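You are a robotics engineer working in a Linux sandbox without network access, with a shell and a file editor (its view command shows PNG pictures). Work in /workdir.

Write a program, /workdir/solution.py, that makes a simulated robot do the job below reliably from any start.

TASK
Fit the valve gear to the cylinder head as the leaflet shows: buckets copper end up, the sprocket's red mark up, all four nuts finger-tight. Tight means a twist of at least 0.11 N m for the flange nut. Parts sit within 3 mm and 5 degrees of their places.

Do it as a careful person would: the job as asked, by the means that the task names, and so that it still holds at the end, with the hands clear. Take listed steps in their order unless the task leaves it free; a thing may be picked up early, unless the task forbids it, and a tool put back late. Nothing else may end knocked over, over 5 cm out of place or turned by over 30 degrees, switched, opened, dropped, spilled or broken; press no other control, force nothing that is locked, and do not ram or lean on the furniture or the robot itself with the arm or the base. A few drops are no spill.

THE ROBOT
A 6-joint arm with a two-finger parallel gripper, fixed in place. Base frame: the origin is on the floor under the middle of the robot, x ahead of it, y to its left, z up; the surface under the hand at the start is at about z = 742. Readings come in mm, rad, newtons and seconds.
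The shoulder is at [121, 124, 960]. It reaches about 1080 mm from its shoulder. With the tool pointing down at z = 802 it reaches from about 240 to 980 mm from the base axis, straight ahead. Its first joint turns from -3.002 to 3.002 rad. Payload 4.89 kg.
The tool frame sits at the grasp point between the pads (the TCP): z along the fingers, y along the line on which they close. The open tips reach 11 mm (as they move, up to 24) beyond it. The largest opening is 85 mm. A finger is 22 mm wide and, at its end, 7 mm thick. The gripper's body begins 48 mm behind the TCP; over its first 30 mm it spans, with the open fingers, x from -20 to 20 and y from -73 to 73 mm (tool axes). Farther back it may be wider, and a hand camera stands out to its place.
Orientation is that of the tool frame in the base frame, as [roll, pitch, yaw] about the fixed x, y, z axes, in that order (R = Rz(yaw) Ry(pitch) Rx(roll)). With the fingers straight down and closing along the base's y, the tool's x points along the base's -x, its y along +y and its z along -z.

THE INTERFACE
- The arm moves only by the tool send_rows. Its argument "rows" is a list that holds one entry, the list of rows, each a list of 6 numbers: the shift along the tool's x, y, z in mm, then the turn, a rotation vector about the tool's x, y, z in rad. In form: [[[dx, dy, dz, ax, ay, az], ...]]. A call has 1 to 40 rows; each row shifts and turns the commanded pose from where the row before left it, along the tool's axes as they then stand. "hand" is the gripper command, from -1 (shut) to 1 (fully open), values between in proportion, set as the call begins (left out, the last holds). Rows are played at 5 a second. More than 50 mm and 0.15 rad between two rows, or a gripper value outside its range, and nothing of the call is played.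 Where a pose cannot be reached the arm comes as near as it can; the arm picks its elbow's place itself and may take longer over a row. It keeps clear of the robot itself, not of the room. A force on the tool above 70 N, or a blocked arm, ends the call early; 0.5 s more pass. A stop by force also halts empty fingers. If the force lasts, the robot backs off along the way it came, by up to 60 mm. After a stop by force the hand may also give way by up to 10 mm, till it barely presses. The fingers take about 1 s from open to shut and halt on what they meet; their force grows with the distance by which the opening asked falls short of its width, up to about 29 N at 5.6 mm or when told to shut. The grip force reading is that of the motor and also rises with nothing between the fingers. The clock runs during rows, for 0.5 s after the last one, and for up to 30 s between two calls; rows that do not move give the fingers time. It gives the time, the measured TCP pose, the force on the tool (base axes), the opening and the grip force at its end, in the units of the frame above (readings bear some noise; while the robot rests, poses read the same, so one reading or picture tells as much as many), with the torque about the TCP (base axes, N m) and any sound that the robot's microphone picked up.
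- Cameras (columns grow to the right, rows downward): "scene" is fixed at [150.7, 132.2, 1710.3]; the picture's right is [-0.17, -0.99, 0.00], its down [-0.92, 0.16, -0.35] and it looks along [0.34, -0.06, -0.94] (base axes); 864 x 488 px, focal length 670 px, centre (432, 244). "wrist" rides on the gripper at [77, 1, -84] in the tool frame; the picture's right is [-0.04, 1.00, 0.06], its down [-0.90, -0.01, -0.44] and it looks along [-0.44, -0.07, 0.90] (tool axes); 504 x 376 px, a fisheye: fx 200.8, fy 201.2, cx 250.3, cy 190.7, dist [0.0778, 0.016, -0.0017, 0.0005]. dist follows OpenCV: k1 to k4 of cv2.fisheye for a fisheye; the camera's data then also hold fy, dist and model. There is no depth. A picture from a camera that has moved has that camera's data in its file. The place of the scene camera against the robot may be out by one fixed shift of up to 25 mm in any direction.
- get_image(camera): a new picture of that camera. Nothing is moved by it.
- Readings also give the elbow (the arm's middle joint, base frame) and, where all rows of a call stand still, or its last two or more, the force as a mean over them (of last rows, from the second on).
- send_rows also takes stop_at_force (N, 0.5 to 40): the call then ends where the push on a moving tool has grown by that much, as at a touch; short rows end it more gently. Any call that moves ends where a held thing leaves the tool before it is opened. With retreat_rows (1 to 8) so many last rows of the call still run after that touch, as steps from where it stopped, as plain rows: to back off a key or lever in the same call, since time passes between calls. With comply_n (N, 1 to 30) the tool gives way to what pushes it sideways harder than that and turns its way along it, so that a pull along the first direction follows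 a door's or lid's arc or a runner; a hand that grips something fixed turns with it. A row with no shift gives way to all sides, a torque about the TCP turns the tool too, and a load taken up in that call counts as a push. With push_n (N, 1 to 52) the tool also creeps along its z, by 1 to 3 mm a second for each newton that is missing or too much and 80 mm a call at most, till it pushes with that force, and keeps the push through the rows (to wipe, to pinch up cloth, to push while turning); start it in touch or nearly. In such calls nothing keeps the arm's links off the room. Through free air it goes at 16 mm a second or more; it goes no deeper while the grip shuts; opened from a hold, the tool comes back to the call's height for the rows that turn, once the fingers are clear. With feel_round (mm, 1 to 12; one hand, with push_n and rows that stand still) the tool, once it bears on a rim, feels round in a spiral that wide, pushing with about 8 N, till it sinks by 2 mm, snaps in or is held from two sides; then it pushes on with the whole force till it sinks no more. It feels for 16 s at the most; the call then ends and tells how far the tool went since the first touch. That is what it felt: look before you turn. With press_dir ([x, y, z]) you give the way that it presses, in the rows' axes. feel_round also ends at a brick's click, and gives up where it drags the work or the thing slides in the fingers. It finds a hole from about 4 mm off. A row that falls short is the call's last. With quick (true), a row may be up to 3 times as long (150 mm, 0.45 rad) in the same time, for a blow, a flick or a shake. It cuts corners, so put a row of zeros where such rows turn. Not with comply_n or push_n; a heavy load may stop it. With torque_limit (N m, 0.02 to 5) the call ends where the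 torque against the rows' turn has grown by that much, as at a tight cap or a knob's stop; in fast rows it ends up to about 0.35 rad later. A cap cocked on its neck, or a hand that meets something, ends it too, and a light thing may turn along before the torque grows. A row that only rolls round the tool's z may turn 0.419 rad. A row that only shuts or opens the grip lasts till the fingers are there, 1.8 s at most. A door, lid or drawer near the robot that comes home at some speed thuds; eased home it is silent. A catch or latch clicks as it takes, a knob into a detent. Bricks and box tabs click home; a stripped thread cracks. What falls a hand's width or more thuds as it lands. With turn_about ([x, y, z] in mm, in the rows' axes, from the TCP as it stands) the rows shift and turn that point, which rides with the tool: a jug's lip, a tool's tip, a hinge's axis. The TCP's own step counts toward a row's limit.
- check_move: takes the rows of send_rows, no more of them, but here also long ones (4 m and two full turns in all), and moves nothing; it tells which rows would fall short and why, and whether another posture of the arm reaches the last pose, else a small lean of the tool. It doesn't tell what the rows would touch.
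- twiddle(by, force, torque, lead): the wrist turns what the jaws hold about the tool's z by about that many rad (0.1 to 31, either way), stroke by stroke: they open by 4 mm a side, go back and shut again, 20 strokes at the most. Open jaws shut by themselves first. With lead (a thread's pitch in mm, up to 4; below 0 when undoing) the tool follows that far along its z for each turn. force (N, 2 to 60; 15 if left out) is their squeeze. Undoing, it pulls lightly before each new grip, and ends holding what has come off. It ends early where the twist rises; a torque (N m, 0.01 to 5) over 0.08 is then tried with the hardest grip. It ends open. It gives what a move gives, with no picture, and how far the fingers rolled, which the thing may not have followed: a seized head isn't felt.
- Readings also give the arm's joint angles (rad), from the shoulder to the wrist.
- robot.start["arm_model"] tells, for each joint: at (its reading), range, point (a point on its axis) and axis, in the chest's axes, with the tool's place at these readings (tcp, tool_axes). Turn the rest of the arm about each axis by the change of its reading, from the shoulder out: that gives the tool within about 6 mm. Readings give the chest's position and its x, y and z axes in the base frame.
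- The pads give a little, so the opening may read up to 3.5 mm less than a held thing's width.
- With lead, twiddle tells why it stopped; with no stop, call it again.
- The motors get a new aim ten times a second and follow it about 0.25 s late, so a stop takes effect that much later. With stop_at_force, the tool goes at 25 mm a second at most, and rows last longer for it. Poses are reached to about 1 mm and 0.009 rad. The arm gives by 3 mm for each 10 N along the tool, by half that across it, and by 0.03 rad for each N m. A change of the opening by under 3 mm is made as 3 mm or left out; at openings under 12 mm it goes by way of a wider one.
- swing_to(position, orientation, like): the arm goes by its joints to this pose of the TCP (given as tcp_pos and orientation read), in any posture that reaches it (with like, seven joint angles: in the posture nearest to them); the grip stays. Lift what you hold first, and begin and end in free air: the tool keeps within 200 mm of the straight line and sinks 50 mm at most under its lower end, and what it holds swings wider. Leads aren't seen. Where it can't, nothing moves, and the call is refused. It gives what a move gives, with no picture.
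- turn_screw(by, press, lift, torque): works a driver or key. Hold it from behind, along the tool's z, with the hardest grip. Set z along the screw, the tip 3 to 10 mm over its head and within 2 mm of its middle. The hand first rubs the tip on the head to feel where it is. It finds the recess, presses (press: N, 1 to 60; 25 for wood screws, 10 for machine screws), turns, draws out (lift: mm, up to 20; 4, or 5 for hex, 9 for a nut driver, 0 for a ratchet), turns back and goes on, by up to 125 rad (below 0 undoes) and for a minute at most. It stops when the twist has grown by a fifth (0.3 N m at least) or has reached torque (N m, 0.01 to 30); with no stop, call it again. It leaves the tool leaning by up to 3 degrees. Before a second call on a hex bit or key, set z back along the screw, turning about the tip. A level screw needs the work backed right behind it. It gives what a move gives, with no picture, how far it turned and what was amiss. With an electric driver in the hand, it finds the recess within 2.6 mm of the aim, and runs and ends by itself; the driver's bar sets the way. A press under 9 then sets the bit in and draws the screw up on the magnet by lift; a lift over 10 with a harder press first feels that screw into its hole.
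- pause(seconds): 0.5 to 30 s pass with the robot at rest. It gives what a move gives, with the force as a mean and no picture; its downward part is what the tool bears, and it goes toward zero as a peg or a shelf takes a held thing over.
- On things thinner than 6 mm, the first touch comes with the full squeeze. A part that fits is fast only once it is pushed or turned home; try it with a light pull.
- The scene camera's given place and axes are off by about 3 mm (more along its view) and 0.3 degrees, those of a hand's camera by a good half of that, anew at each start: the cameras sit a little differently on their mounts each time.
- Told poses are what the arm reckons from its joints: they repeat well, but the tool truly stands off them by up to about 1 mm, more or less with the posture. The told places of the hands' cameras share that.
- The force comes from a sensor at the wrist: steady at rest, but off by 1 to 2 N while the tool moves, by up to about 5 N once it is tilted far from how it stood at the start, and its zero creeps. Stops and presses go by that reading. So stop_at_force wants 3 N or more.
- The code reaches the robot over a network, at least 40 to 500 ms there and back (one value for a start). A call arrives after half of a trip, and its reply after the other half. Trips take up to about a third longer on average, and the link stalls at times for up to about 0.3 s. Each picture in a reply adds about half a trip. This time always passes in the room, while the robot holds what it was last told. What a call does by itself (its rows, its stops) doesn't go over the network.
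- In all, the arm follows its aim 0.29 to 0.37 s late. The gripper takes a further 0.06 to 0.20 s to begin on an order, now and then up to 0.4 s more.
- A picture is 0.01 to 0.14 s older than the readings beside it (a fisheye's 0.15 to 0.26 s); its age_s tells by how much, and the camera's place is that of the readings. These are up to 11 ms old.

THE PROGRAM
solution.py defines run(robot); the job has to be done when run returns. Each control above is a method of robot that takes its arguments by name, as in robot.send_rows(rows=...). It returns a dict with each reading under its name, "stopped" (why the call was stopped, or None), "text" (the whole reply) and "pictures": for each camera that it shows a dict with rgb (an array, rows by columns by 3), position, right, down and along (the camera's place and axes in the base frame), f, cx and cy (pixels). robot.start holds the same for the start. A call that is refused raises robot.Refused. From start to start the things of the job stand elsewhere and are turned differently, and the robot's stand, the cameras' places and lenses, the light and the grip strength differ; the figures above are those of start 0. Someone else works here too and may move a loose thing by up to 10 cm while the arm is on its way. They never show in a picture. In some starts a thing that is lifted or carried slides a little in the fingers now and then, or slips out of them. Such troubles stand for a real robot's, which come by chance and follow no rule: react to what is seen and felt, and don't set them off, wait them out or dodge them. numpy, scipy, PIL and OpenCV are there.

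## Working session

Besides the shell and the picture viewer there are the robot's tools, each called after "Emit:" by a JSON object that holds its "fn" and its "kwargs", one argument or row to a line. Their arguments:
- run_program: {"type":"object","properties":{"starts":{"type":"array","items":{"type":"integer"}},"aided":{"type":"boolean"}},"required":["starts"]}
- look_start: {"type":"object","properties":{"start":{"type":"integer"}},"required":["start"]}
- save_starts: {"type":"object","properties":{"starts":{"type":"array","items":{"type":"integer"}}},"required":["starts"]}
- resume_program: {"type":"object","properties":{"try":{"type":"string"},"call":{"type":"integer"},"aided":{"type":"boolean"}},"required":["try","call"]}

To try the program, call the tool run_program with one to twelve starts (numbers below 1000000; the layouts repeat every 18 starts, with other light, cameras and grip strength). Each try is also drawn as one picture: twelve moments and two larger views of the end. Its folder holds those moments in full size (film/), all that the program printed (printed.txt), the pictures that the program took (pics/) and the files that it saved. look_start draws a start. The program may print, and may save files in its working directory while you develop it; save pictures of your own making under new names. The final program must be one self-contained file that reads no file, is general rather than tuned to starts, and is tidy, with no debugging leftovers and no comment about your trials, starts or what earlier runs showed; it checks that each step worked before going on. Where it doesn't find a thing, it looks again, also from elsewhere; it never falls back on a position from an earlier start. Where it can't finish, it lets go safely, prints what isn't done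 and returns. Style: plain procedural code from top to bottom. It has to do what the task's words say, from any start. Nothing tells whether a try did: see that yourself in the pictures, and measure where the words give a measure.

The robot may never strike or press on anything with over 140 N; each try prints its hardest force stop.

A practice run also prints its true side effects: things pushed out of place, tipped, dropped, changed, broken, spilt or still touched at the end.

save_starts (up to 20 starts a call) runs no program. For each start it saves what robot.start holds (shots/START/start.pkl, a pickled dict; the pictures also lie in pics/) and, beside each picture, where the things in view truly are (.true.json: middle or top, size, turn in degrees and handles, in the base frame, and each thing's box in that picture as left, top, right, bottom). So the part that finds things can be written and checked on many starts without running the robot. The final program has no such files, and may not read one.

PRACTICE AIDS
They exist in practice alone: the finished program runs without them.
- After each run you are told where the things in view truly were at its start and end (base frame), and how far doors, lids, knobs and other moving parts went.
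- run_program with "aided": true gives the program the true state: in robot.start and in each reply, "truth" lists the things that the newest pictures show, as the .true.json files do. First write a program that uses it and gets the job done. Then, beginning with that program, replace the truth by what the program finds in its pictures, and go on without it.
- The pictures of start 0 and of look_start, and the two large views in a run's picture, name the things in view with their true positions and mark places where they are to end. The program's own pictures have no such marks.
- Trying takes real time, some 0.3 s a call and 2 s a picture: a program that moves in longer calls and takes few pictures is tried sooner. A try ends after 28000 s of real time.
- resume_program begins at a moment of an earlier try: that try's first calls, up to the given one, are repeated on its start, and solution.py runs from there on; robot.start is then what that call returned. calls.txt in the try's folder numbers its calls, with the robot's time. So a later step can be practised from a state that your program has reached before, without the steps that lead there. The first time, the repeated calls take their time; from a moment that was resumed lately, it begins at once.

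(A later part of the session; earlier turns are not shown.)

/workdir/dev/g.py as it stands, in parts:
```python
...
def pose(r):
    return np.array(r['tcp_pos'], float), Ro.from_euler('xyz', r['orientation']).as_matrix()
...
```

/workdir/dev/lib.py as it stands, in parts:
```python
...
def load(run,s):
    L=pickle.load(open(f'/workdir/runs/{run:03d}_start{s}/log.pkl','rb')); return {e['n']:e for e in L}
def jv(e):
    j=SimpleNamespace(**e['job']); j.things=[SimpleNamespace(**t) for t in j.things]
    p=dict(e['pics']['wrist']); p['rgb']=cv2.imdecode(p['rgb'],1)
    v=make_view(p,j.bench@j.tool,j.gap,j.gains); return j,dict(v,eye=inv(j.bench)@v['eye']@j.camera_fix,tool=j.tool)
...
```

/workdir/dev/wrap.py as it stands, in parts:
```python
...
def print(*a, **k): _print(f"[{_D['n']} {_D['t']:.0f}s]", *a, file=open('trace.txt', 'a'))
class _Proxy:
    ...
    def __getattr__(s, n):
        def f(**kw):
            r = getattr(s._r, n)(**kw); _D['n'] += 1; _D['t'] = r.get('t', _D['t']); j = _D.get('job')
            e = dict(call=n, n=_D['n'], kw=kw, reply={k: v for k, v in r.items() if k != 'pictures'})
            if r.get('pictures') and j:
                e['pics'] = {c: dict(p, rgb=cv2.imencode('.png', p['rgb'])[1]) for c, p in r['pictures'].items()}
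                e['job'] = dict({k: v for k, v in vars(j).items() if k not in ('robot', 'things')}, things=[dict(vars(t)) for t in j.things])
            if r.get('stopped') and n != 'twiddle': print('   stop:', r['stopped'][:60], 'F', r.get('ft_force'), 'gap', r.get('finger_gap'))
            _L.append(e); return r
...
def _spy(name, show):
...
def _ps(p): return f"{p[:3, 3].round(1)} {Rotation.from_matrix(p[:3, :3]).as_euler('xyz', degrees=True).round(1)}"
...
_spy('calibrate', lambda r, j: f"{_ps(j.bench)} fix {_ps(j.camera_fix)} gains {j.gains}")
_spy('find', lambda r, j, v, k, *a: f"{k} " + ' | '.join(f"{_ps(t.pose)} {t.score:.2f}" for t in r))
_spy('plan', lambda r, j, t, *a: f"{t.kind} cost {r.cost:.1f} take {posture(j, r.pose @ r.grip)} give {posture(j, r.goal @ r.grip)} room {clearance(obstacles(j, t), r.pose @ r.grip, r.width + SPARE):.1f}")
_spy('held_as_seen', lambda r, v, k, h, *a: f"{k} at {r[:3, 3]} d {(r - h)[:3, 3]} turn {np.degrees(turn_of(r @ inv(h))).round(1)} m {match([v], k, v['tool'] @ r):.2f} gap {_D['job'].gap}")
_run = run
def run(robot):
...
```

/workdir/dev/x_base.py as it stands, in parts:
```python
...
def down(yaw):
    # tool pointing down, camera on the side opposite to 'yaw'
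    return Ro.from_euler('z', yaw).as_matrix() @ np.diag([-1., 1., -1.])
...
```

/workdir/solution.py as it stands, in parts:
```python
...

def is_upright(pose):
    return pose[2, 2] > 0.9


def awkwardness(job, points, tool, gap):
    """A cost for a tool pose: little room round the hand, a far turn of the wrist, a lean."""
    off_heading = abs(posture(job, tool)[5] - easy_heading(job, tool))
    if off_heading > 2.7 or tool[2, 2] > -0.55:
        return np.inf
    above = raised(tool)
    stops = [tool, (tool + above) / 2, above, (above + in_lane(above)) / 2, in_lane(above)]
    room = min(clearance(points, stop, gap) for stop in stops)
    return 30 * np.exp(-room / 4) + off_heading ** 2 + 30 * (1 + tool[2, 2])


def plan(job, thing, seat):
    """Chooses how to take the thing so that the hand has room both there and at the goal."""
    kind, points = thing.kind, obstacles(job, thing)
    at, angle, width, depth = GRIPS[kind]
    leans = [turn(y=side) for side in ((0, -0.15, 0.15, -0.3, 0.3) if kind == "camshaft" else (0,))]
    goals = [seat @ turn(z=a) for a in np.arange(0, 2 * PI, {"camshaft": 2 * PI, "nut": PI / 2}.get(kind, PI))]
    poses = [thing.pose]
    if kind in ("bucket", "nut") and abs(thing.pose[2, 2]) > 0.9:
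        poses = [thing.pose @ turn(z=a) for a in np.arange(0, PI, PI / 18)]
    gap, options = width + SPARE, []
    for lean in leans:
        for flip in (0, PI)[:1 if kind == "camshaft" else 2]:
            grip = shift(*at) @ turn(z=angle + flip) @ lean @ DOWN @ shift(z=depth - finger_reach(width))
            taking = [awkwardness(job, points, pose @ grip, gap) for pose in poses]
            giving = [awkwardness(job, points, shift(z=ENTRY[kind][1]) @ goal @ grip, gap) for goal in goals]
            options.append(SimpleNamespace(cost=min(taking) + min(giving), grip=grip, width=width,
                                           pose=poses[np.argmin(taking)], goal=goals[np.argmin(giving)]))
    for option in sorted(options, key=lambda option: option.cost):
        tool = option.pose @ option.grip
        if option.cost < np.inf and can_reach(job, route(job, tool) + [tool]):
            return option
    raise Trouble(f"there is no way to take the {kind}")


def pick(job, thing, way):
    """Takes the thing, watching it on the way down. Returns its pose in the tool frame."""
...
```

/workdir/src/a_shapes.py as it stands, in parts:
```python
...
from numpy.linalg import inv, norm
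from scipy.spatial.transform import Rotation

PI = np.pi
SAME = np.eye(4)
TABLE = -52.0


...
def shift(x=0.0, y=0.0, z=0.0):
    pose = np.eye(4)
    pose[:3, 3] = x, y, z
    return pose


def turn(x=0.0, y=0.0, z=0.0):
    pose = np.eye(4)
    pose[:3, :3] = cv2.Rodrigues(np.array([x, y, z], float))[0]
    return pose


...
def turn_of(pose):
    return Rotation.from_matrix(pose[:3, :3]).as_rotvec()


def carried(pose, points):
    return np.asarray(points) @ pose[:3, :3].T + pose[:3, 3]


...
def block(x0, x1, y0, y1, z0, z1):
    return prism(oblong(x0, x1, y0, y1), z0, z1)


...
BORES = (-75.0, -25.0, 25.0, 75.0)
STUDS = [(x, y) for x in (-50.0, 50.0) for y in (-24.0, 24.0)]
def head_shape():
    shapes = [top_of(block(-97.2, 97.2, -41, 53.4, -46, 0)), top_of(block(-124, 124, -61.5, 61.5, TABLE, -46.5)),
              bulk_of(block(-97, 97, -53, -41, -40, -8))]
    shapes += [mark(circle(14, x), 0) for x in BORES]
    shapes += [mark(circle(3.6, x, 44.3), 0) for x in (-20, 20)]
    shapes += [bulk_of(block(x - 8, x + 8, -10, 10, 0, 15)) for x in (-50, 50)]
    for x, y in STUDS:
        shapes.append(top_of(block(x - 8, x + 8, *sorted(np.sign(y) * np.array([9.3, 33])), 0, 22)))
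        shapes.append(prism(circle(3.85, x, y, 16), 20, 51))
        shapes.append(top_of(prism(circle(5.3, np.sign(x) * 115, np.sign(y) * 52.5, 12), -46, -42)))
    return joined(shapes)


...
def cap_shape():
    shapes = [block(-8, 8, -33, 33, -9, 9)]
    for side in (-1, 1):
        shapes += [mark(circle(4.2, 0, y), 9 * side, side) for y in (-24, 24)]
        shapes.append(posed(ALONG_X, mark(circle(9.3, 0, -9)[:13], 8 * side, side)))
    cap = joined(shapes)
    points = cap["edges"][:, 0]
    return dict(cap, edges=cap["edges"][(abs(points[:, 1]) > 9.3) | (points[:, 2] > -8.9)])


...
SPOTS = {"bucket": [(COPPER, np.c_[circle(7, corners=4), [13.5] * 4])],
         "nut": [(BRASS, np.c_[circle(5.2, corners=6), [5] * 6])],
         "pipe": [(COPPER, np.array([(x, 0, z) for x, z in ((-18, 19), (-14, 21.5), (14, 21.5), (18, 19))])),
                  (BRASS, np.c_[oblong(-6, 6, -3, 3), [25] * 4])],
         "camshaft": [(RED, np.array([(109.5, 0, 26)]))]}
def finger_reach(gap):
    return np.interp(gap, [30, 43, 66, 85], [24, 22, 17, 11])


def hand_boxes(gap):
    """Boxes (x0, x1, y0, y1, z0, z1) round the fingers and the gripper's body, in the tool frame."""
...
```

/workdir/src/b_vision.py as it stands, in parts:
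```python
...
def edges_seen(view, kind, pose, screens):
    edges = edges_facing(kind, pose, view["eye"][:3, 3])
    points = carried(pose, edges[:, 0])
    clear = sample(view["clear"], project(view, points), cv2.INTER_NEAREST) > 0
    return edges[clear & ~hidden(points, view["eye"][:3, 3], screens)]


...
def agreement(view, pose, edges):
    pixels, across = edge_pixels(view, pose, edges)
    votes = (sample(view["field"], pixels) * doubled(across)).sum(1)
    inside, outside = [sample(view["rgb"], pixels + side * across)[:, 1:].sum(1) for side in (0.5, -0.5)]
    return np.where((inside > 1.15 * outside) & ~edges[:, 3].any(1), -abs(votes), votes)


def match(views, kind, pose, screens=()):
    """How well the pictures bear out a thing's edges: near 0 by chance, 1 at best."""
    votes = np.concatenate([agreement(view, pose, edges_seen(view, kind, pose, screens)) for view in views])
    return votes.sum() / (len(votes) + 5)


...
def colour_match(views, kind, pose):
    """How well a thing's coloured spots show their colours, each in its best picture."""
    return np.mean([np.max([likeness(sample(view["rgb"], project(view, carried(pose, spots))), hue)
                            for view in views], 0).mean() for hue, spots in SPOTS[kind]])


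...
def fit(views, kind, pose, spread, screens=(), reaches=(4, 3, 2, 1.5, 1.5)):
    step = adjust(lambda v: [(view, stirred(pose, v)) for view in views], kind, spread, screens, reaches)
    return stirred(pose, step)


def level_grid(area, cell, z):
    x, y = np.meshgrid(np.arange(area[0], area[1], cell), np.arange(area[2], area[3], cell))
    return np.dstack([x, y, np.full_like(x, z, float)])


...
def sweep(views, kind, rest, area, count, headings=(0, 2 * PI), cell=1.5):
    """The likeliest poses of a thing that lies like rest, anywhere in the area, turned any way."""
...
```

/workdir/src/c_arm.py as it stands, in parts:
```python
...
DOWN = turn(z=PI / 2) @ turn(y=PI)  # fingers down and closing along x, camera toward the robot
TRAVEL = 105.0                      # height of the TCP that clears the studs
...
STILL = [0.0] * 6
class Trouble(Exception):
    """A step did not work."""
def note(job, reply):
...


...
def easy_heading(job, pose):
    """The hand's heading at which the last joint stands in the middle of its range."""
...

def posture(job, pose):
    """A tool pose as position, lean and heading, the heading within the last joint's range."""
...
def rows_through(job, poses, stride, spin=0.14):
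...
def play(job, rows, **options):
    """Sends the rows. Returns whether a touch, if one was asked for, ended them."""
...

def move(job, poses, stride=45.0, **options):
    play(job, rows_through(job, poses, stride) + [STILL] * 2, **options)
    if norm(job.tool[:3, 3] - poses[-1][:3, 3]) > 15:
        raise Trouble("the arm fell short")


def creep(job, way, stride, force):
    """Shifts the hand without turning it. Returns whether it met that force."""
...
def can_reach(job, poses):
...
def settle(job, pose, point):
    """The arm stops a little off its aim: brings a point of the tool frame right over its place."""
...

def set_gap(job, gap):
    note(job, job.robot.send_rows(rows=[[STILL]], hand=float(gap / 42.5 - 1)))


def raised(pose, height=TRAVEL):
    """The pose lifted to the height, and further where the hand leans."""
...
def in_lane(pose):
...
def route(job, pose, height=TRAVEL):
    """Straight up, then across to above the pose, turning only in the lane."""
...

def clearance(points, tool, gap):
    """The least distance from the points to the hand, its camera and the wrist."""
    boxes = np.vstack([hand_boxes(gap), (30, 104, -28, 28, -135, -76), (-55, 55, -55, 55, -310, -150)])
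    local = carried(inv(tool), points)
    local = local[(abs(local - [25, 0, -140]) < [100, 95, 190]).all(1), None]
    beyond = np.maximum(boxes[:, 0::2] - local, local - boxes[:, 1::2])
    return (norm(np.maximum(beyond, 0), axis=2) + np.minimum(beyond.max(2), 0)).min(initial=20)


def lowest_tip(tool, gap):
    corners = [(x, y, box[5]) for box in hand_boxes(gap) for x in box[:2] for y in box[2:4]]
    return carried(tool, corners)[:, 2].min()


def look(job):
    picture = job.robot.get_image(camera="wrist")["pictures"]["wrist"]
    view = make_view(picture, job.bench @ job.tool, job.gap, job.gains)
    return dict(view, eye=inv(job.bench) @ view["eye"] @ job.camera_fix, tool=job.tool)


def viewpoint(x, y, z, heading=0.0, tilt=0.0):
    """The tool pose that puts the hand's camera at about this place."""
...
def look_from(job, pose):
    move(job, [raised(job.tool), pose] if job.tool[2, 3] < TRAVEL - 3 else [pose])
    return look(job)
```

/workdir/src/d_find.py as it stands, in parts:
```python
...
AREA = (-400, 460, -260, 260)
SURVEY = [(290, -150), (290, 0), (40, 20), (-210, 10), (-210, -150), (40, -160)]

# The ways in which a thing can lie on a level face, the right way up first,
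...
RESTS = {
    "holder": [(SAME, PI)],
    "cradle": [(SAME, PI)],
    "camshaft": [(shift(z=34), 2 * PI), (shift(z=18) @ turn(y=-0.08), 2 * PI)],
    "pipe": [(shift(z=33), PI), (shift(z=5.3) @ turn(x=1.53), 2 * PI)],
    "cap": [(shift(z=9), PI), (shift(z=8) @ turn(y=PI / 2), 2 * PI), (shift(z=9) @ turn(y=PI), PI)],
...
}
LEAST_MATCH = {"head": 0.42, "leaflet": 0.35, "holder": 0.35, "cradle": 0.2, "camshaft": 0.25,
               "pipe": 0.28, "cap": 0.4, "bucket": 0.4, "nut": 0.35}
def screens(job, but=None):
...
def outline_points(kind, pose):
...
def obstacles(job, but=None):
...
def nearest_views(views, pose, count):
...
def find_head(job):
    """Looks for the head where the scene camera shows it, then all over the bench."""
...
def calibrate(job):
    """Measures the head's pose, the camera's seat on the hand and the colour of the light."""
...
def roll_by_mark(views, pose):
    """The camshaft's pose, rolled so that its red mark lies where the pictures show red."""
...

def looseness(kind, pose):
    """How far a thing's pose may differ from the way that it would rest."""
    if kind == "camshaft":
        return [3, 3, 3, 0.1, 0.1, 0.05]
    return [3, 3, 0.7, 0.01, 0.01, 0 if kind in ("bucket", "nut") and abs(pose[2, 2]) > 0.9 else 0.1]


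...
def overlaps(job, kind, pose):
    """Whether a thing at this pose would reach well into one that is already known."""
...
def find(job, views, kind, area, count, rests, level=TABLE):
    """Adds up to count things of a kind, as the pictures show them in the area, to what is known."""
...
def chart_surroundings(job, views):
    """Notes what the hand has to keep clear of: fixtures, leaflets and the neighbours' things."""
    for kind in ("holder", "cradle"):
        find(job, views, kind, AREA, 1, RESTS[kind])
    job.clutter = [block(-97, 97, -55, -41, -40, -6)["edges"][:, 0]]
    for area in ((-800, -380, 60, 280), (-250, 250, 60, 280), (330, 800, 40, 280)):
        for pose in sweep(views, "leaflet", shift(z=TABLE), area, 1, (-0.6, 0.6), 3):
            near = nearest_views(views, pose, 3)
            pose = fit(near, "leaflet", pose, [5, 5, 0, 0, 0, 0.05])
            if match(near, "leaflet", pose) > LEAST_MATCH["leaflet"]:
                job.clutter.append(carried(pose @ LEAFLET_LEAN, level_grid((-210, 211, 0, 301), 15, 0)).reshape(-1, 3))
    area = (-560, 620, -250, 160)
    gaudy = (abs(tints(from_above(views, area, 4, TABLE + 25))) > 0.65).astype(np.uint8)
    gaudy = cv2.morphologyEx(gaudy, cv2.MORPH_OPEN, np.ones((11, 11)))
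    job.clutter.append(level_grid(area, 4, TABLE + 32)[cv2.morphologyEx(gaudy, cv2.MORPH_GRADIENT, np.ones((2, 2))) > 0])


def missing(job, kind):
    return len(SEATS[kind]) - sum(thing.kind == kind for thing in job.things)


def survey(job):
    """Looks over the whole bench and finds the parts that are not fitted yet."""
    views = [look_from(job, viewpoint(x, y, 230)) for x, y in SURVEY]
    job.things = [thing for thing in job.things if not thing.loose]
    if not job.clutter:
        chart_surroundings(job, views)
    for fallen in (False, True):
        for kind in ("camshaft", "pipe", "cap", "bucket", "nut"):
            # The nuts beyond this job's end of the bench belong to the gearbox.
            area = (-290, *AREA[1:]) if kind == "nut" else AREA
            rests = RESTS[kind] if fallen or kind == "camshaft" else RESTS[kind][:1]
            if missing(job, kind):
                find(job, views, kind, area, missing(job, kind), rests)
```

```bash
cd /workdir && cat > dev/t9.py <<'E'
exec(open('/workdir/dev/lib.py').read())
L=load(11,23); E=[jv(L[n]) for n in range(143,155) if 'pics' in L[n]]; V=[v for j,v in E]; job=E[0][0]
job.things=[t for t in job.things if not t.loose]
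print(job.things[2].pose[:3,3])
p=shift(-23.97,-154.83,-18.2)@turn(x=-.737)
points = outline_points('camshaft', p)[::5]; core = (points + points.mean(0)) / 2
print([round(float((core @ planes[:, :3].T < planes[:, 3] + 1).all(1).mean()),2) for planes in screens(job)],overlaps(job,'camshaft',p))
print(find(job,V,'camshaft',AREA,1,RESTS['camshaft']))
E
python3 dev/t9.py | cut -c1-350; grep -n "camshaft" runs/011_start23/trace.txt | cut -c1-120
```

```text
[ -25.03 -154.05  -52.5 ]
[0.0, 0.0, 0.0, 0.0, 0.0, 0.0, 0.0, 0.0, 0.0, 0.0, 0.0, 0.0, 0.0, 0.0, 0.0, 0.0, 0.0, 0.0, 0.0, 0.0, 0.0, 0.0, 0.0, 0.0, 0.0, 0.0, 0.0, 0.0, 0.0, 0.0, 0.0, 0.0, 0.0, 0.0, 0.0, 0.0, 0.0, 0.0, 0.0, 0.0, 0.0, 0.0, 0.0, 0.0] False
[namespace(kind='camshaft', pose=array([[   1.  ,   -0.  ,    0.  ,  -23.97],
       [  -0.  ,    0.74,    0.67, -154.83],
       [  -0.  ,   -0.67,    0.74,  -18.22],
       [   0.  ,    0.  ,    0.  ,    1.  ]]), score=np.float64(0.6590580092690468), loose=True)]
4:[29 42s]    find camshaft [ -25.1 -154.6  -18.1] [-0.3  0.2  0. ] 0.68
36:[132 187s]    plan camshaft cost 11.3 take [ -20.01 -154.52   -0.11   -0.      0.      1.57] give [ 5.   -0.   40.   
37:[140 201s]    held_as_seen camshaft at [-5.67 -0.05 18.09] d [-0.13 -0.05 -0.1 ] turn [ 0.  -0.3  0.2] m 0.58 gap 14.
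40:[154 219s]    find camshaft [ -24.  -154.8  -18.2] [-42.2   0.3  -0. ] 0.66
43:[154 219s] no camshaft is to be seen
44:[167 239s]    find camshaft [ -24.5 -154.6  -18. ] [-42.2   0.2   0. ] 0.67
47:[167 239s] no camshaft is to be seen
48:[180 260s]    find camshaft [ -23.9 -154.7  -18.1] [-42.7   0.1  -0. ] 0.64
51:[180 260s] a camshaft could not be fitted
74:[260 386s]    find camshaft [ -24.1 -154.6  -18. ] [-43.5   0.2  -0. ] 0.65
105:[345 948s]    find camshaft [ -24.1 -154.7  -18.3] [-42.9   0.2  -0.1] 0.70
109:[363 974s]    find camshaft [ -24.2 -154.8  -18.2] [-42.4   0.3  -0.1] 0.65
113:[381 999s]    find camshaft [ -24.1 -154.7  -18.3] [-42.7   0.2  -0.1] 0.67
```

```bash
cd /workdir && cp -r src /tmp/src_old && python3 - <<'E'
p='src/c_arm.py'; s=open(p).read()
s=s.replace('''def move(job, poses, stride=45.0, **options):
    play(job, rows_through(job, poses, stride) + [STILL] * 2, **options)
    if norm(''','''def move(job, poses, stride=45.0, **options):
    if play(job, rows_through(job, poses, stride) + [STILL] * 2, **options):
        raise Trouble("the hand met something")
    if norm(''')
s=s.replace('''def set_gap(job, gap):
    note(job, job.robot.send_rows(rows=[[STILL]], hand=float(gap / 42.5 - 1)))
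''','''def hand_for(gap):
    return float(min(gap / 42.5 - 1, 1))


def set_gap(job, gap):
    note(job, job.robot.send_rows(rows=[[STILL]], hand=hand_for(gap)))
''')
old=s[s.index('def clearance'):s.index('def look(job)')]
s=s.replace(old,'''def clearance(points, tool, gap):
    """The least distance from the points to the hand, its camera and the wrist."""
    boxes = np.vstack([hand_boxes(gap), (30, 104, -28, 28, -135, -76), (-55, 55, -55, 55, -310, -150)])
    local = carried(inv(tool), points)
    local = local[(abs(local - [25, 0, -140]) < [100, 95, 190]).all(1), None]
    beyond = np.maximum(boxes[:, 0::2] - local, local - boxes[:, 1::2])
    return (norm(np.maximum(beyond, 0), axis=2) + np.minimum(beyond.max(2), 0)).min(initial=20)


def room(points, tool, gap):
    """The hand's clearance at a pose and on its way there."""
    above = raised(tool)
    stops = [tool, (tool + above) / 2, above, (above + in_lane(above)) / 2, in_lane(above)]
    return min([clearance(points, stop, gap) for stop in stops] + [carried(tool, (104, 0, -76))[2] - TABLE])


''')
open(p,'w').write(s)

p='src/a_shapes.py'; s=open(p).read()
s=s.replace('TABLE = -52.0\n','TABLE, PLATE = -52.0, -46.5\n').replace('TABLE, -46.5)','TABLE, PLATE)')
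s=s.replace('''    return dict(cap, edges=cap["edges"][(abs(points[:, 1]) > 9.3) | (points[:, 2] > -8.9)])''',
'''    groove = block(-8, 8, -9.3, 9.3, -9, 0)["edges"]
    groove = groove[(groove[:, 2, 2] < 0) & (groove[:, 1, 0] != 0)] * [[1], [1], [1], [-1]]
    return dict(cap, edges=np.vstack([cap["edges"][(abs(points[:, 1]) > 9.3) | (points[:, 2] > -8.9)], groove]))''')
open(p,'w').write(s)

p='src/d_find.py'; s=open(p).read()
s=s.replace('''SURVEY = [(290, -150), (290, 0), (40, 20), (-210, 10), (-210, -150), (40, -160)]
''','''WIDE_AREA = (-620, 680, -270, 330)
SURVEY = [(290, -150), (290, 0), (40, 20), (-210, 10), (-210, -150), (40, -160)]
WIDE_SURVEY = [(-90, -80), (-430, -150), (-430, 0), (-90, 30), (170, 30), (480, -20), (480, -160), (170, -80)]
HEAD_SURVEY = [(60, -80, 190), (-60, -80, 190), (-140, 0, 190, -1.57), (-50, 0, 190, -1.57), (0, 70, 190, -1.57),
               (50, 0, 190, 1.57), (140, 0, 190, 1.57)]
''')
old=s[s.index('def looseness'):]
s=s.replace(old,'''def is_upright(pose):
    return pose[2, 2] > 0.7


def underside(kind, pose):
    return outline_points(kind, pose)[:, 2].min()


def looseness(kind, pose, resting=True):
    """How far a thing's pose may be off: less so where it rests on a face of known height."""
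    if kind == "camshaft":
        return [3, 3, 3, 0.1, 0.1, 0.05]
    spin = 0 if kind in ROUND and abs(pose[2, 2]) > 0.99 else 0.1
    return [3, 3, 0.5, 0.01, 0.01, spin] if resting else [3, 3, 4, 0.2, 0.2, spin]


def merit(views, kind, pose, solids):
    """How sure it is that the thing lies there; zero where its edges or its colours are missing."""
    edges = match(views, kind, pose, solids)
    colour = colour_match(views, kind, pose) if kind in SPOTS else 1.0
    if edges < LEAST_MATCH[kind] or (colour < 0.25 and (kind != "bucket" or is_upright(pose))):
        return 0.0
    return edges + 0.3 * colour


def overlaps(job, kind, pose):
    """Whether a thing at this pose would reach well into one that is already known."""
    points = outline_points(kind, pose)[::5]
    core = (points + points.mean(0)) / 2
    core = core[core[:, 2] >= np.median(core[:, 2])]
    inside = [(core @ planes[:, :3].T < planes[:, 3] + 1).all(1) for planes in screens(job)]
    return np.any(inside, 0).mean() > 0.25


def guesses(views, kind, area, rests, levels=(TABLE,), count=12):
    """Rough poses at which a thing of this kind may lie in the area."""
    cell = 2.0 if kind in ("camshaft", "cradle", "holder") else 1.5
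    poses = [pose for level in levels for rest, span in rests
             for pose in sweep(views, kind, shift(z=level) @ rest, area, count, (0, span), cell)]
    return poses + [shift(z=PLATE - TABLE) @ pose for pose in poses if (abs(pose[:3, 3] - [0, 0, -40]) < [125, 62, 9]).all()]


def sightings(job, views, kind, poses, resting=True):
    """The things that the pictures bear out near the poses, the surest first."""
    solids, things = screens(job), []
    for pose in poses:
        if not overlaps(job, kind, pose):
            near = nearest_views(views, pose, 3 if resting else 5)
            pose = roll_by_mark(near, pose) if kind == "camshaft" else pose
            if not resting:
                pose = fit(near, kind, pose, looseness(kind, pose, False), solids, (7, 6, 5))
            pose = fit(near, kind, pose, looseness(kind, pose, resting), solids)
            things.append(SimpleNamespace(kind=kind, pose=pose, score=merit(near, kind, pose, solids), loose=kind in SEATS))
    things = sorted((thing for thing in things if thing.score and not overlaps(job, kind, thing.pose)),
                    key=lambda thing: -thing.score)
    return [thing for i, thing in enumerate(things) if all(apart(thing.pose, other.pose) > 12 for other in things[:i])]


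def apart(pose, other):
    return norm((pose - other)[:3, 3])


def examine(job, kind, pose):
    """Looks at a supposed part closely from all sides and, if it is there, notes how it lies."""
    points, views = np.vstack([obstacles(job), outline_points(kind, pose)]), []
    for heading in easy_heading(job, pose) + np.array([2.3, 0.8, -0.8, -2.3, 0]):
        tools = [shift(*pose[:3, 3]) @ shift(z=height) @ turn(z=heading) @ DOWN for height in (55, 100, 150, 250)]
        tools = [tool for tool in tools if room(points, tool, 85) > 6]
        if tools and len(views) < 4 and can_reach(job, route(job, tools[0]) + tools[:1]):
            move(job, route(job, tools[0]) + tools[:1], hand=1)
            views.append(look(job))
    if not views:
        return job.things.append(SimpleNamespace(kind=kind, pose=pose, score=0.1, loose=True))
    area = np.repeat(pose[:2, 3], 2) + [-30, 30, -30, 30]
    poses = [pose] + guesses(views, kind, area, RESTS[kind], [max(underside(kind, pose), TABLE)], 3)
    for thing in sightings(job, views, kind, poses, False)[:1]:
        job.things.append(thing)


def chart_surroundings(job, views):
    """Notes what the hand has to keep clear of: fixtures, leaflets and the neighbours' things."""
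    for kind in ("holder", "cradle"):
        job.things += sightings(job, views, kind, guesses(views, kind, AREA, RESTS[kind], count=6))[:1]
'''+old[old.index('    job.clutter = [block'):old.index('def missing')]+'''def missing(job, kind):
    return len(SEATS[kind]) - sum(thing.kind == kind for thing in job.things)


def admit(job, things, is_plain=lambda thing: False):
    """Takes sighted parts for what is missing, after a closer look unless the case is plain."""
    doubts = 0
    for thing in things:
        # The nuts beyond this job's end of the bench belong to the gearbox.
        foreign = thing.kind == "nut" and thing.pose[0, 3] < -320
        if missing(job, thing.kind) and not foreign and not overlaps(job, thing.kind, thing.pose):
            if is_plain(thing):
                job.things.append(thing)
            elif doubts < 3:
                examine(job, thing.kind, thing.pose)
                doubts += 1


def survey(job, wanted, thorough=False):
    """Finds the parts that are not fitted yet, and searches on if one of the wanted kind is astray."""
    before = [thing for thing in job.things if thing.loose]
    job.things = [thing for thing in job.things if not thing.loose]
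    views = [look_from(job, viewpoint(x, y, 230)) for x, y in SURVEY + WIDE_SURVEY * thorough]
    first = not job.clutter
    if first:
        chart_surroundings(job, views)
    for kind in ("camshaft", "pipe", "cap", "bucket", "nut"):
        if missing(job, kind):
            poses = guesses(views, kind, AREA, RESTS[kind][:2 if kind == "camshaft" else 1], count=6 * missing(job, kind))
            poses += [thing.pose for thing in before if thing.kind == kind]
            admit(job, sightings(job, views, kind, poses),
                  lambda thing: first or any(apart(thing.pose, old.pose) < 4 for old in before))
    if missing(job, wanted):
        admit(job, sightings(job, views, wanted, guesses(views, wanted, WIDE_AREA if thorough else AREA, RESTS[wanted])))
    if missing(job, wanted):
        views = [look_from(job, viewpoint(*spot)) for spot in HEAD_SURVEY]
        cocked = [(shift(z=10) @ turn(y=0.5), 2 * PI)] * (wanted in ROUND)
        poses = guesses(views, wanted, (-110, 110, -60, 60), RESTS[wanted] + cocked, (0, 8.5, 22, 40), 4)
        poses += [seat @ turn(y=over) for seat in SEATS[wanted] for over in (0, PI)]
        admit(job, sightings(job, views, wanted, poses, False))
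''')
s=s.replace('''LEAST_MATCH = {''','''ROUND = ("bucket", "nut")
LEAST_MATCH = {''')
open(p,'w').write(s)
E
cat > src/e_work.py <<'E'
# ---------------------------------------------------------------- choosing a grip

# The parts' places, in the leaflet's order.
SEATS = {
    "bucket": [shift(x, 0, -5) for x in BORES],
    "pipe": [shift(0, 44.3, 15)],
    "camshaft": [shift(0, 0, 22)],
    "cap": [shift(x, 0, 31) for x in (-50, 50)],
    "nut": [shift(x, y, 47) for x, y in STUDS],
}
# How high above its seat a part first meets the head, and how high it is let go.
ENTRY = {"bucket": (18.5, 5), "pipe": (14, 0), "camshaft": (9, 0), "cap": (30, 5), "nut": (12, 7)}

# The ways to pinch a part, first the one that it is fitted by: the hand's pose there in the
# part's frame, the part's width and how far the fingertips go past that point.
ACROSS_Y, ACROSS_Z = turn(z=PI / 2) @ DOWN, turn(y=PI / 2) @ DOWN
PINCHES = {
    "bucket": [(ACROSS_Y, 26, -1.5), (ACROSS_Y, 26, 4), (ACROSS_Z, 27, 4)],
    "pipe": [(shift(z=22) @ ACROSS_Y, 12, 7), (shift(z=6) @ DOWN, 46, 0), (shift(z=22) @ ACROSS_Z, 14, 3)],
    "camshaft": [(shift(x=5) @ ACROSS_Y, 14.6, 7)],
    "cap": [(DOWN, 16, 1), (shift(z=2) @ ACROSS_Y, 66, 3), (shift(y=20) @ ACROSS_Z, 18, 3)],
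    "nut": [(ACROSS_Y, 13.8, 2.5), (ACROSS_Y, 15, 2), (ACROSS_Z, 14, 3)],
}
SPARE = 11.0  # how much wider than the part the jaws open


def roll_of(pose):
    return np.arctan2(pose[2, 1], pose[2, 2])


def stances(thing):
    """Poses that look the same as the thing's own; a round part's y is level in them."""
    if thing.kind not in ROUND:
        return [thing.pose]
    level = thing.pose @ turn(z=np.arctan2(thing.pose[2, 1], thing.pose[2, 0]))
    step = PI / 12 if abs(level[2, 2]) > 0.99 else PI
    return [level @ turn(z=spin) for spin in np.arange(0, 2 * PI, step)]


def awkwardness(job, points, tool, gap):
    """A cost for a tool pose: little room round the hand, a far turn of the wrist, a lean."""
    if tool[2, 2] > -0.54 or abs(tool[2, 1]) > 0.5:
        return np.inf
    off_heading = abs(posture(job, tool)[5] - easy_heading(job, tool))
    if off_heading > 2.7:
        return np.inf
    return 40 * np.exp(-room(points, tool, gap) / 3) + off_heading ** 2 + 30 * (1 + tool[2, 2])


def ways(job, thing, pinches, pitches, goals):
    """The ways to carry the thing to one of the goals, which are pairs of a pose and a cost."""
    points, poses, found = obstacles(job, thing), stances(thing), []
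    on_head = (abs(thing.pose[:2, 3] - [0, 6]) < [97, 47]).all()
    floor = max(underside(thing.kind, thing.pose), 0 if on_head else TABLE)
    for pinch, width, depth in pinches:
        for grip in [pinch @ turn(y=pitch) @ turn(z=flip) for pitch in pitches for flip in (0, PI)]:
            tips = poses[0] @ grip
            if tips[2, 2] > -0.54:
                continue
            short = max(depth + (tips[2, 3] - 11 * abs(tips[2, 0]) - floor - 1.2) / tips[2, 2], 0)
            grip = grip @ shift(z=depth - short - finger_reach(width))
            taking = [awkwardness(job, points, pose @ grip, width + SPARE) for pose in poses]
            if min(taking) < np.inf:
                giving = [awkwardness(job, points, goal @ grip, width + 8) + cost for goal, cost in goals]
                found.append(SimpleNamespace(cost=min(taking) + min(giving) + 4 * short, grip=grip, width=width,
                                             pose=poses[np.argmin(taking)], goal=goals[np.argmin(giving)][0]))
    return found


def ways_to_seat(job, thing, seat):
    kind = thing.kind
    pinch, width, depth = PINCHES[kind][0]
    seat = shift(z=ENTRY[kind][1]) @ seat
    goals = [seat @ turn(z=spin) for spin in np.arange(0, 2 * PI, PI / 2 if kind == "nut" else PI)]
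    if kind == "camshaft":
        pinch, goals = turn(x=-roll_of(thing.pose)) @ pinch, [seat @ turn(x=roll_of(thing.pose))]
    found = ways(job, thing, [(pinch, width, depth)], [0], [(goal, 0) for goal in goals])
    for way in found:
        # The camera sees the held camshaft best with the sprocket on its side.
        way.cost += 20 * (kind == "camshaft" and way.grip[0, 0] < 0)
    return found


def free_spots(job, thing):
    """Two places on the bench that are far from everything."""
    spots = level_grid((-280, 281, -160, 31), 10, TABLE).reshape(-1, 3)
    space = cKDTree(obstacles(job, thing)[:, :2]).query(spots[:, :2])[0]
    best = spots[space.argmax()]
    return best, spots[(space * (norm(spots - best, axis=1) > 150)).argmax()]


def ways_aside(job, thing):
    """The ways to set the thing down in the open, as nearly the right way up as can be."""
    kind = thing.kind
    rests = [(rest, 150 * (not is_upright(rest))) for rest, _ in RESTS[kind][kind == "pipe":2]]
    if kind == "nut":
        rests.append((shift(z=9) @ turn(y=0.3), 0))
    goals = [(shift(*spot) @ turn(z=heading) @ rest, cost) for spot in free_spots(job, thing)
             for heading in np.arange(0, 2 * PI, PI / 4) for rest, cost in rests]
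    if kind == "pipe":
        goals += [(holder.pose @ turn(z=heading) @ RESTS[kind][0][0], 0)
                  for holder in job.things if holder.kind == "holder" for heading in (0, PI)]
    pitches = np.arange(-4, 5, 2) if thing.pose[2, 2] > 0.99 else np.arange(32)
    return ways(job, thing, PINCHES[kind][kind in ROUND:], pitches * PI / 16, goals)


def best_way(job, found):
    for way in sorted(found, key=lambda way: way.cost)[:12]:
        if way.cost < 1000 and all(can_reach(job, route(job, pose @ way.grip) + [pose @ way.grip])
                                   for pose in (way.pose, way.goal)):
            return way
    return None


def plan(job, thing, seat):
    """Chooses how to take the thing. Returns that way, and whether it leads to the seat."""
    direct = best_way(job, ways_to_seat(job, thing, seat))
    if direct and (direct.cost < 80 or thing.kind == "camshaft"):
        return direct, True
    aside = best_way(job, ways_aside(job, thing)) if thing.kind != "camshaft" else None
    if aside and (not direct or aside.cost + 50 < direct.cost):
        return aside, False
    if not direct:
        raise Trouble(f"there is no way to take the {thing.kind}")
    return direct, True


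# ---------------------------------------------------------------- handling parts

def lower(job, tool, stride, force):
    """Goes straight down to the tool pose's height. Returns whether it met that force."""
    return creep(job, (0, 0, (tool - job.tool)[2, 3]), stride, force)


def hand_view(job):
    """A picture of the hand's camera, placed in the tool frame."""
    view = look(job)
    return dict(view, eye=inv(job.tool) @ view["eye"])


def check_hold(job, kind, width):
    if abs(job.gap - width) > (2.0 if width == PINCHES[kind][0][1] else 2.8):
        raise Trouble(f"the jaws do not hold the {kind} as they should")


def pick(job, thing, way):
    """Grips the thing, watching it on the way down. Returns its pose in the tool frame."""
    kind, solids, views = thing.kind, screens(job, thing), []
    move(job, route(job, way.pose @ way.grip), hand=hand_for(way.width + SPARE))
    for height in (36, 26):
        views.append(look(job))
        way.pose = fit(views, kind, way.pose, looseness(kind, way.pose), solids)
        if not merit(views[-1:], kind, way.pose, solids):
            raise Trouble(f"the {kind} is not where it was")
        tool = way.pose @ way.grip
        move(job, [shift(z=height) @ tool], 5, stop_at_force=8)
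    settle(job, tool, (0, 0, 20))
    if lower(job, tool, 1.5, 5) and job.tool[2, 3] > tool[2, 3] + 2.5:
        raise Trouble(f"the fingers met something beside the {kind}")
    set_gap(job, 0)
    check_hold(job, kind, way.width)
    held = inv(way.grip)
    held[[0, 2], 3] = (inv(job.tool) @ way.pose)[[0, 2], 3]
    return fit([hand_view(job)], kind, held, [0.7, 0.3, 0.3, 0.003, 0.01, 0.003])


def held_now(job, kind, held):
    """How the part sits in the fingers by now: it may have slid down or swung between the pads."""
    view, pads = hand_view(job), shift(z=finger_reach(job.gap) - 6)
    edges = edges_seen(view, kind, held, ())
    tries = [(shift(*-slide * job.tool[2, :3] * [1, 0, 1]) @ pads @ turn(y=swing) @ inv(pads) @ held,
              0.006 * abs(slide) + 0.3 * abs(swing))
             for slide in np.arange(-3, 13, 0.75) for swing in np.linspace(-0.24, 0.24, 25)]
    held = max(tries, key=lambda pair: agreement(view, pair[0], edges).mean() - pair[1])[0]
    return fit([view], kind, held, [0.3 if kind in ROUND else 1, 0.3, 2, 0.003, 0.015, 0.003], reaches=(3, 2, 1.5, 1.5))


def bring(job, kind, way, held, height):
    """Carries the part to this height over the way's goal. Returns how it is held there."""
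    tool = way.goal @ inv(held)
    move(job, route(job, tool, TRAVEL + 35 * (kind == "pipe")) + [shift(z=height + 14) @ tool], 25)
    check_hold(job, kind, way.width)
    held = held_now(job, kind, held)
    tool = way.goal @ inv(held)
    move(job, [shift(z=height) @ tool], 4, stop_at_force=10)
    settle(job, tool, carried(inv(tool), [*way.goal[:2, 3], underside(kind, way.goal)]))
    return held


def insert(job, kind, way, held):
    """Lowers the part into its holes or onto its studs, feeling for them where it meets a rim."""
    entry, release = ENTRY[kind]
    for attempt in range(4):
        held = bring(job, kind, way, held, entry - release + 4)
        tool = way.goal @ inv(held)
        if kind == "camshaft":
            lower(job, tool, 1, 7 + 3 * attempt)
        elif lower(job, shift(z=-4 * (kind == "nut")) @ tool, 1, 4):
            note(job, job.robot.send_rows(rows=[[STILL] * 2], push_n=9, feel_round=4, press_dir=(-job.tool[2, :3]).tolist()))
        elif kind == "nut":
            continue
        if job.tool[2, 3] - tool[2, 3] < (3 if kind in ("nut", "camshaft") else 4.5):
            return check_hold(job, kind, way.width)
    raise Trouble(f"the {kind} does not go in")


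def set_down(job, kind, way, held):
    if kind == "pipe" and is_upright(way.goal):
        return insert(job, kind, way, held)
    held = bring(job, kind, way, held, 8)
    lower(job, shift(z=-2) @ way.goal @ inv(held), 0.6, 3.5)


def let_go(job, lift=30):
    set_gap(job, job.gap + 8)
    move(job, [shift(z=lift) @ job.tool], 8)


def tighten(job):
    """Runs the nut down. A weak grip slips early, so the twist asked for falls toward what is needed."""
    for torque in (0.17, 0.17, 0.17, 0.15, 0.135, 0.135, 0.125, 0.125):
        reply = job.robot.twiddle(by=25, force=15, torque=torque, lead=1.25)
        note(job, reply)
        if "rose to the torque" in reply["text"]:
            return
        if job.gap < 5:
            break
    raise Trouble("the nut does not get tight")


def press_home(job, kind, seat):
    """Presses on the part with shut fingers, and tells by their height whether it is seated."""
    top = outline_points(kind, seat)[:, 2].max() + finger_reach(0)
    tool = shift(*seat[:2, 3], top) @ turn(z=posture(job, job.tool)[5]) @ DOWN
    move(job, [shift(z=24) @ tool], 8, hand=-1)
    touched = lower(job, shift(z=-5) @ tool, 1.2, 6)
    print("   press", kind, touched, round(job.tool[2, 3] - top, 1))
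    seated = touched and abs(job.tool[2, 3] - top) < 2.7
    move(job, [raised(job.tool)], 20)
    if not seated:
        raise Trouble(f"the {kind} is not in its seat")


def time_camshaft(job, thing):
    """Checks that the camshaft lies in its seat, and turns it by the sprocket until the mark is up."""
    seat, solids = SEATS["camshaft"][0], screens(job, thing)
    for _ in range(9):
        views = [look_from(job, viewpoint(*spot)) for spot in ((190, 0, 170, 1.57), (90, -70, 175))]
        thing.pose = fit(views, "camshaft", roll_by_mark(views, seat), [1, 0.5, 2, 0.1, 0.03, 0.005], solids)
        roll = roll_of(thing.pose)
        print("   timing", thing.pose[:3, 3], round(np.degrees(roll), 1), round(merit(views, "camshaft", thing.pose, solids), 2))
        if not merit(views, "camshaft", thing.pose, solids) or apart(thing.pose, seat) > (3 if abs(roll) < 1 else 4.5):
            raise Trouble("the camshaft is not in its seat")
        if abs(roll) < 0.03:
            return
        tools = [seat @ turn(x=lean) @ shift(109.5 + thing.pose[0, 3], 0, 13 + finger_reach(0)) @ DOWN
                 for lean in np.linspace(0.5, -0.5, 9) * np.clip(roll, -1, 1)]
        move(job, route(job, tools[0]), hand=hand_for(19))
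        move(job, [tools[0]], 5, stop_at_force=8)
        set_gap(job, 0)
        move(job, [tool @ inv(tools[0]) @ job.tool for tool in tools[1:]], 4)
        let_go(job)
    raise Trouble("the sprocket's mark does not stay up")


def fit_one(job, kind):
    """Takes one loose part of the kind to its seat, or a step toward where it can be taken from."""
    loose = [thing for thing in job.things if thing.kind == kind and thing.loose]
    if not loose:
        raise Trouble(f"no {kind} is to be seen")
    thing = job.part = max(loose, key=lambda thing: thing.score + (thing.pose[2, 3] > -15))
    seats = open_seats(job, kind)
    seat = next((seat for seat in seats if norm((seat - thing.pose)[:2, 3]) < 3), seats[0])
    way, direct = plan(job, thing, seat)
    held = pick(job, thing, way)
    try:
        if not direct:
            set_down(job, kind, way, held)
        elif kind != "nut" or apart(way.pose, seat) > 9:
            insert(job, kind, way, held)
    except Trouble:
        if job.gap > 5:
            way.goal = way.pose
            set_down(job, kind, way, held)
        raise
    if direct and kind == "nut":
        tighten(job)
    let_go(job)
    if not direct:
        job.things = [other for other in job.things if other is not thing]
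        return examine(job, kind, way.goal)
    if kind == "camshaft":
        time_camshaft(job, thing)
    else:
        press_home(job, kind, seat)
    thing.pose, thing.loose = seat, False


def open_seats(job, kind):
    return [seat for seat in SEATS[kind]
            if not any(thing.kind == kind and not thing.loose and apart(thing.pose, seat) < 5 for thing in job.things)]


def fit_all(job, kind):
    """Fills all seats of a kind, looking the bench over again after each mishap."""
    mishaps = 0
    for _ in range(24):
        try:
            if job.stale or missing(job, kind):
                survey(job, kind, thorough=mishaps > 1)
            job.stale = False
            fit_one(job, kind)
            mishaps = 0
        except (Trouble, job.robot.Refused) as trouble:
            print(f"Trying again: {trouble}")
            job.things = [thing for thing in job.things if thing is not job.part or not thing.loose]
            job.stale, mishaps = True, mishaps + 1
            let_go(job)
        if not open_seats(job, kind):
            return
        if mishaps > 5:
            break
    raise Trouble(f"a {kind} could not be fitted")


def run(robot):
    start = robot.start
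    job = SimpleNamespace(robot=robot, bench=shift(z=742 - TABLE) @ turn(z=-PI / 2), camera_fix=SAME, gains=1.0,
                          pivot=np.add(start["chest position"], start["arm_model"]["point"][0]),
                          things=[], clutter=[], part=None, stale=True)
    note(job, start)
    try:
        find_head(job)
        calibrate(job)
        for kind in SEATS:
            fit_all(job, kind)
        time_camshaft(job, next(thing for thing in job.things if thing.kind == "camshaft"))
        print("The valve gear is fitted.")
    except (Trouble, robot.Refused) as trouble:
        undone = [f"{len(open_seats(job, kind))} x {kind}" for kind in SEATS if open_seats(job, kind)]
        print(f"Stopped: {trouble}. Not fitted: {', '.join(undone) or 'nothing'}.")
    try:
        move(job, [raised(job.tool, 280)], hand=1)
    except (Trouble, robot.Refused) as trouble:
        print(f"The hand could not be drawn back: {trouble}")
E
sed -i 's/^from scipy.spatial.transform import Rotation/from scipy.spatial import cKDTree\nfrom scipy.spatial.transform import Rotation/' src/a_shapes.py
python3 - <<'E'
p='/workdir/src/c_arm.py'; s=open(p).read()
s=s.replace("if job.tool[2, 3] < TRAVEL - 3 else [pose])","if job.tool[2, 3] < TRAVEL - 3 else [pose], hand=1)")
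open(p,'w').write(s)
p='/workdir/dev/wrap.py'; s=open(p).read()
a=s.index("_spy('find',"); b=s.index("_run = run")
s=s[:a]+'''_spy('survey', lambda r, j, *a: ' | '.join(f"{t.kind} {t.pose[:3, 3].round()} {t.pose[2, 2]:.1f} {t.score:.2f}" for t in j.things if t.loose or t.kind in ('holder', 'cradle')))
_spy('examine', lambda r, j, k, p: f"{k} {_ps(p)} -> " + (f"{_ps(j.things[-1].pose)} {j.things[-1].score:.2f}" if j.things[-1].kind == k and apart(j.things[-1].pose, p) < 45 else 'nothing'))
_spy('plan', lambda r, j, t, *a: f"{t.kind} direct {r[1]} cost {r[0].cost:.0f} w {r[0].width} take {posture(j, r[0].pose @ r[0].grip).round(1)} give {posture(j, r[0].goal @ r[0].grip).round(1)} room {room(obstacles(j, t), r[0].pose @ r[0].grip, r[0].width + SPARE):.1f}")
_spy('pick', lambda r, j, t, w: f"{t.kind} at {w.pose[:3, 3].round(1)} held {r[:3, 3]} gap {j.gap}")
_spy('held_now', lambda r, j, k, h: f"{k} d {(r - h)[:3, 3]} turn {np.degrees(turn_of(r @ inv(h))).round(1)}")
'''+s[b:]
s=s.replace("if r.get('stopped') and n != 'twiddle': print('   stop:', r['stopped'][:60],","if r.get('stopped') and 'as was asked' not in r['stopped']: print('   stop:', n, r['stopped'][:70],")
open(p,'w').write(s)
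E
cat dev/t8.py; ls runs | tr '\n' ' ' | cut -c1-900; nproc
```

```text
from lib import *
cal=pickle.load(open('dev/cal.pkl','rb'))
A=(-400,450,-260,240)
K=dict(bucket=('tappet bucket',shift(z=TABLE+13.5),0,12),nut=('flange nut',shift(z=TABLE+7),0,20),cap=('bearing cap',shift(z=TABLE+9),PI,6),
 pipe=('oil pipe',shift(z=TABLE+33),PI,8),camshaft=('camshaft',None,2*PI,3),holder=('h',shift(z=TABLE),PI,2),cradle=('c',shift(z=TABLE),PI,2))
R={k:[] for k in K};T={k:0 for k in K}
for n,(s,(B,fix)) in enumerate(cal.items()):
    if not s or n%2!=int(sys.argv[1]): continue
    L=pickle.load(open(f'runs/009_start{s}/log.pkl','rb'))
    V=[vw(r,B,fix) for g,r in L if g in('survey','over')]; balance(V,V[0])
    tr=[t for g,r in L for t in r['truth']]+[dict(name='h',centre=carried(B,[-205,-145,TABLE])),dict(name='c',centre=carried(B,[-25,-155,TABLE]))]
    for kind,(name,rest,span,n) in K.items():
        t0=time.time()
        for rs in [rest] if rest is not None else [shift(z=TABLE+26)@turn(y=-.04)]:
          for rank,p in enumerate(sweep(V,kind,rs,A,n,(0,span),2.2 if kind in('camshaft','cradle','holder') else 1.5)):
            if abs(p[0,3])<124 and abs(p[1,3])<62: continue
            W=sorted(V,key=lambda v:norm(v['eye'][:2,3]-p[:2,3]))[:2]
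            q=fit(W,kind,p,[3,3,8,.2,.05,.05] if kind=='camshaft' else [3,3,1,0,0,.05*(span>0)],SHAPES['head']['solids'])
            c=carried(B@q,[11.5*(kind=='camshaft'),0,0])
            t=min(tr,key=lambda t:norm(t['centre']-c)); d=norm(t['centre']-c)
            R[kind].append((t['name'] if d<4 else '-',s,rank,round(float(match(W,kind,q,SHAPES['head']['solids'])),2),q[:3,3].round(),round(float(colour_match(W,kind,q)),2) if kind in SPOTS else 0))
        T[kind]+=(time.time()-t0)/6
    t0=time.time()
    for a in((-800,-400,70,260),(-200,200,70,260),(350,750,50,260)):
        p=sweep(V,'leaflet',shift(z=TABLE),a,1,(-.55,.55),3)[0]; W=sorted(V,key=lambda v:norm(v['eye'][:2,3]-p[:2,3]))[:3]
        q=fit(W,'leaflet',p,[5,5,0,.05,0,.05]); c=carried(B@p,[0,96,133]); t=min(tr,key=lambda t:norm(t['centre']-c))
        print(s,p[:2,3],round(yaw_of(p)),turn_of(inv(p)@q)[0].round(2),round(match(W,'leaflet',q),2),round(norm(t['centre']-c)),end=' | ')
    print(round(time.time()-t0,1))
for kind,rs in R.items():
    good=[r for r in rs if r[0]==K[kind][0]]; bad=sorted([r for r in rs if r[0] not in(K[kind][0],'pillar nut')],key=lambda r:-r[3]-.3*r[5])
    if good: print(kind,round(T[kind],1),len(good),'rank',max(r[2] for r in good),'score',sorted(r[3] for r in good)[:5],'colour',sorted(r[5] for r in good)[:4])
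    for r in bad[:3]: print('   ',*r)
002_start8 003_start0 004_start0 005_start0 006_start0 007_start0 008_start0 009_start10 009_start11 009_start12 009_start13 009_start14 009_start16 009_start2 009_start3 009_start5 009_start6 009_start8 009_start9 010_start1 010_start13 010_start16 010_start3 011_start18 011_start20 011_start22 011_start23 011_start24 011_start25 011_start26 011_start27 011_start29 011_start32 011_start33 011_start35 012_start26 012_start29 012_start33 012_start35 
2
```

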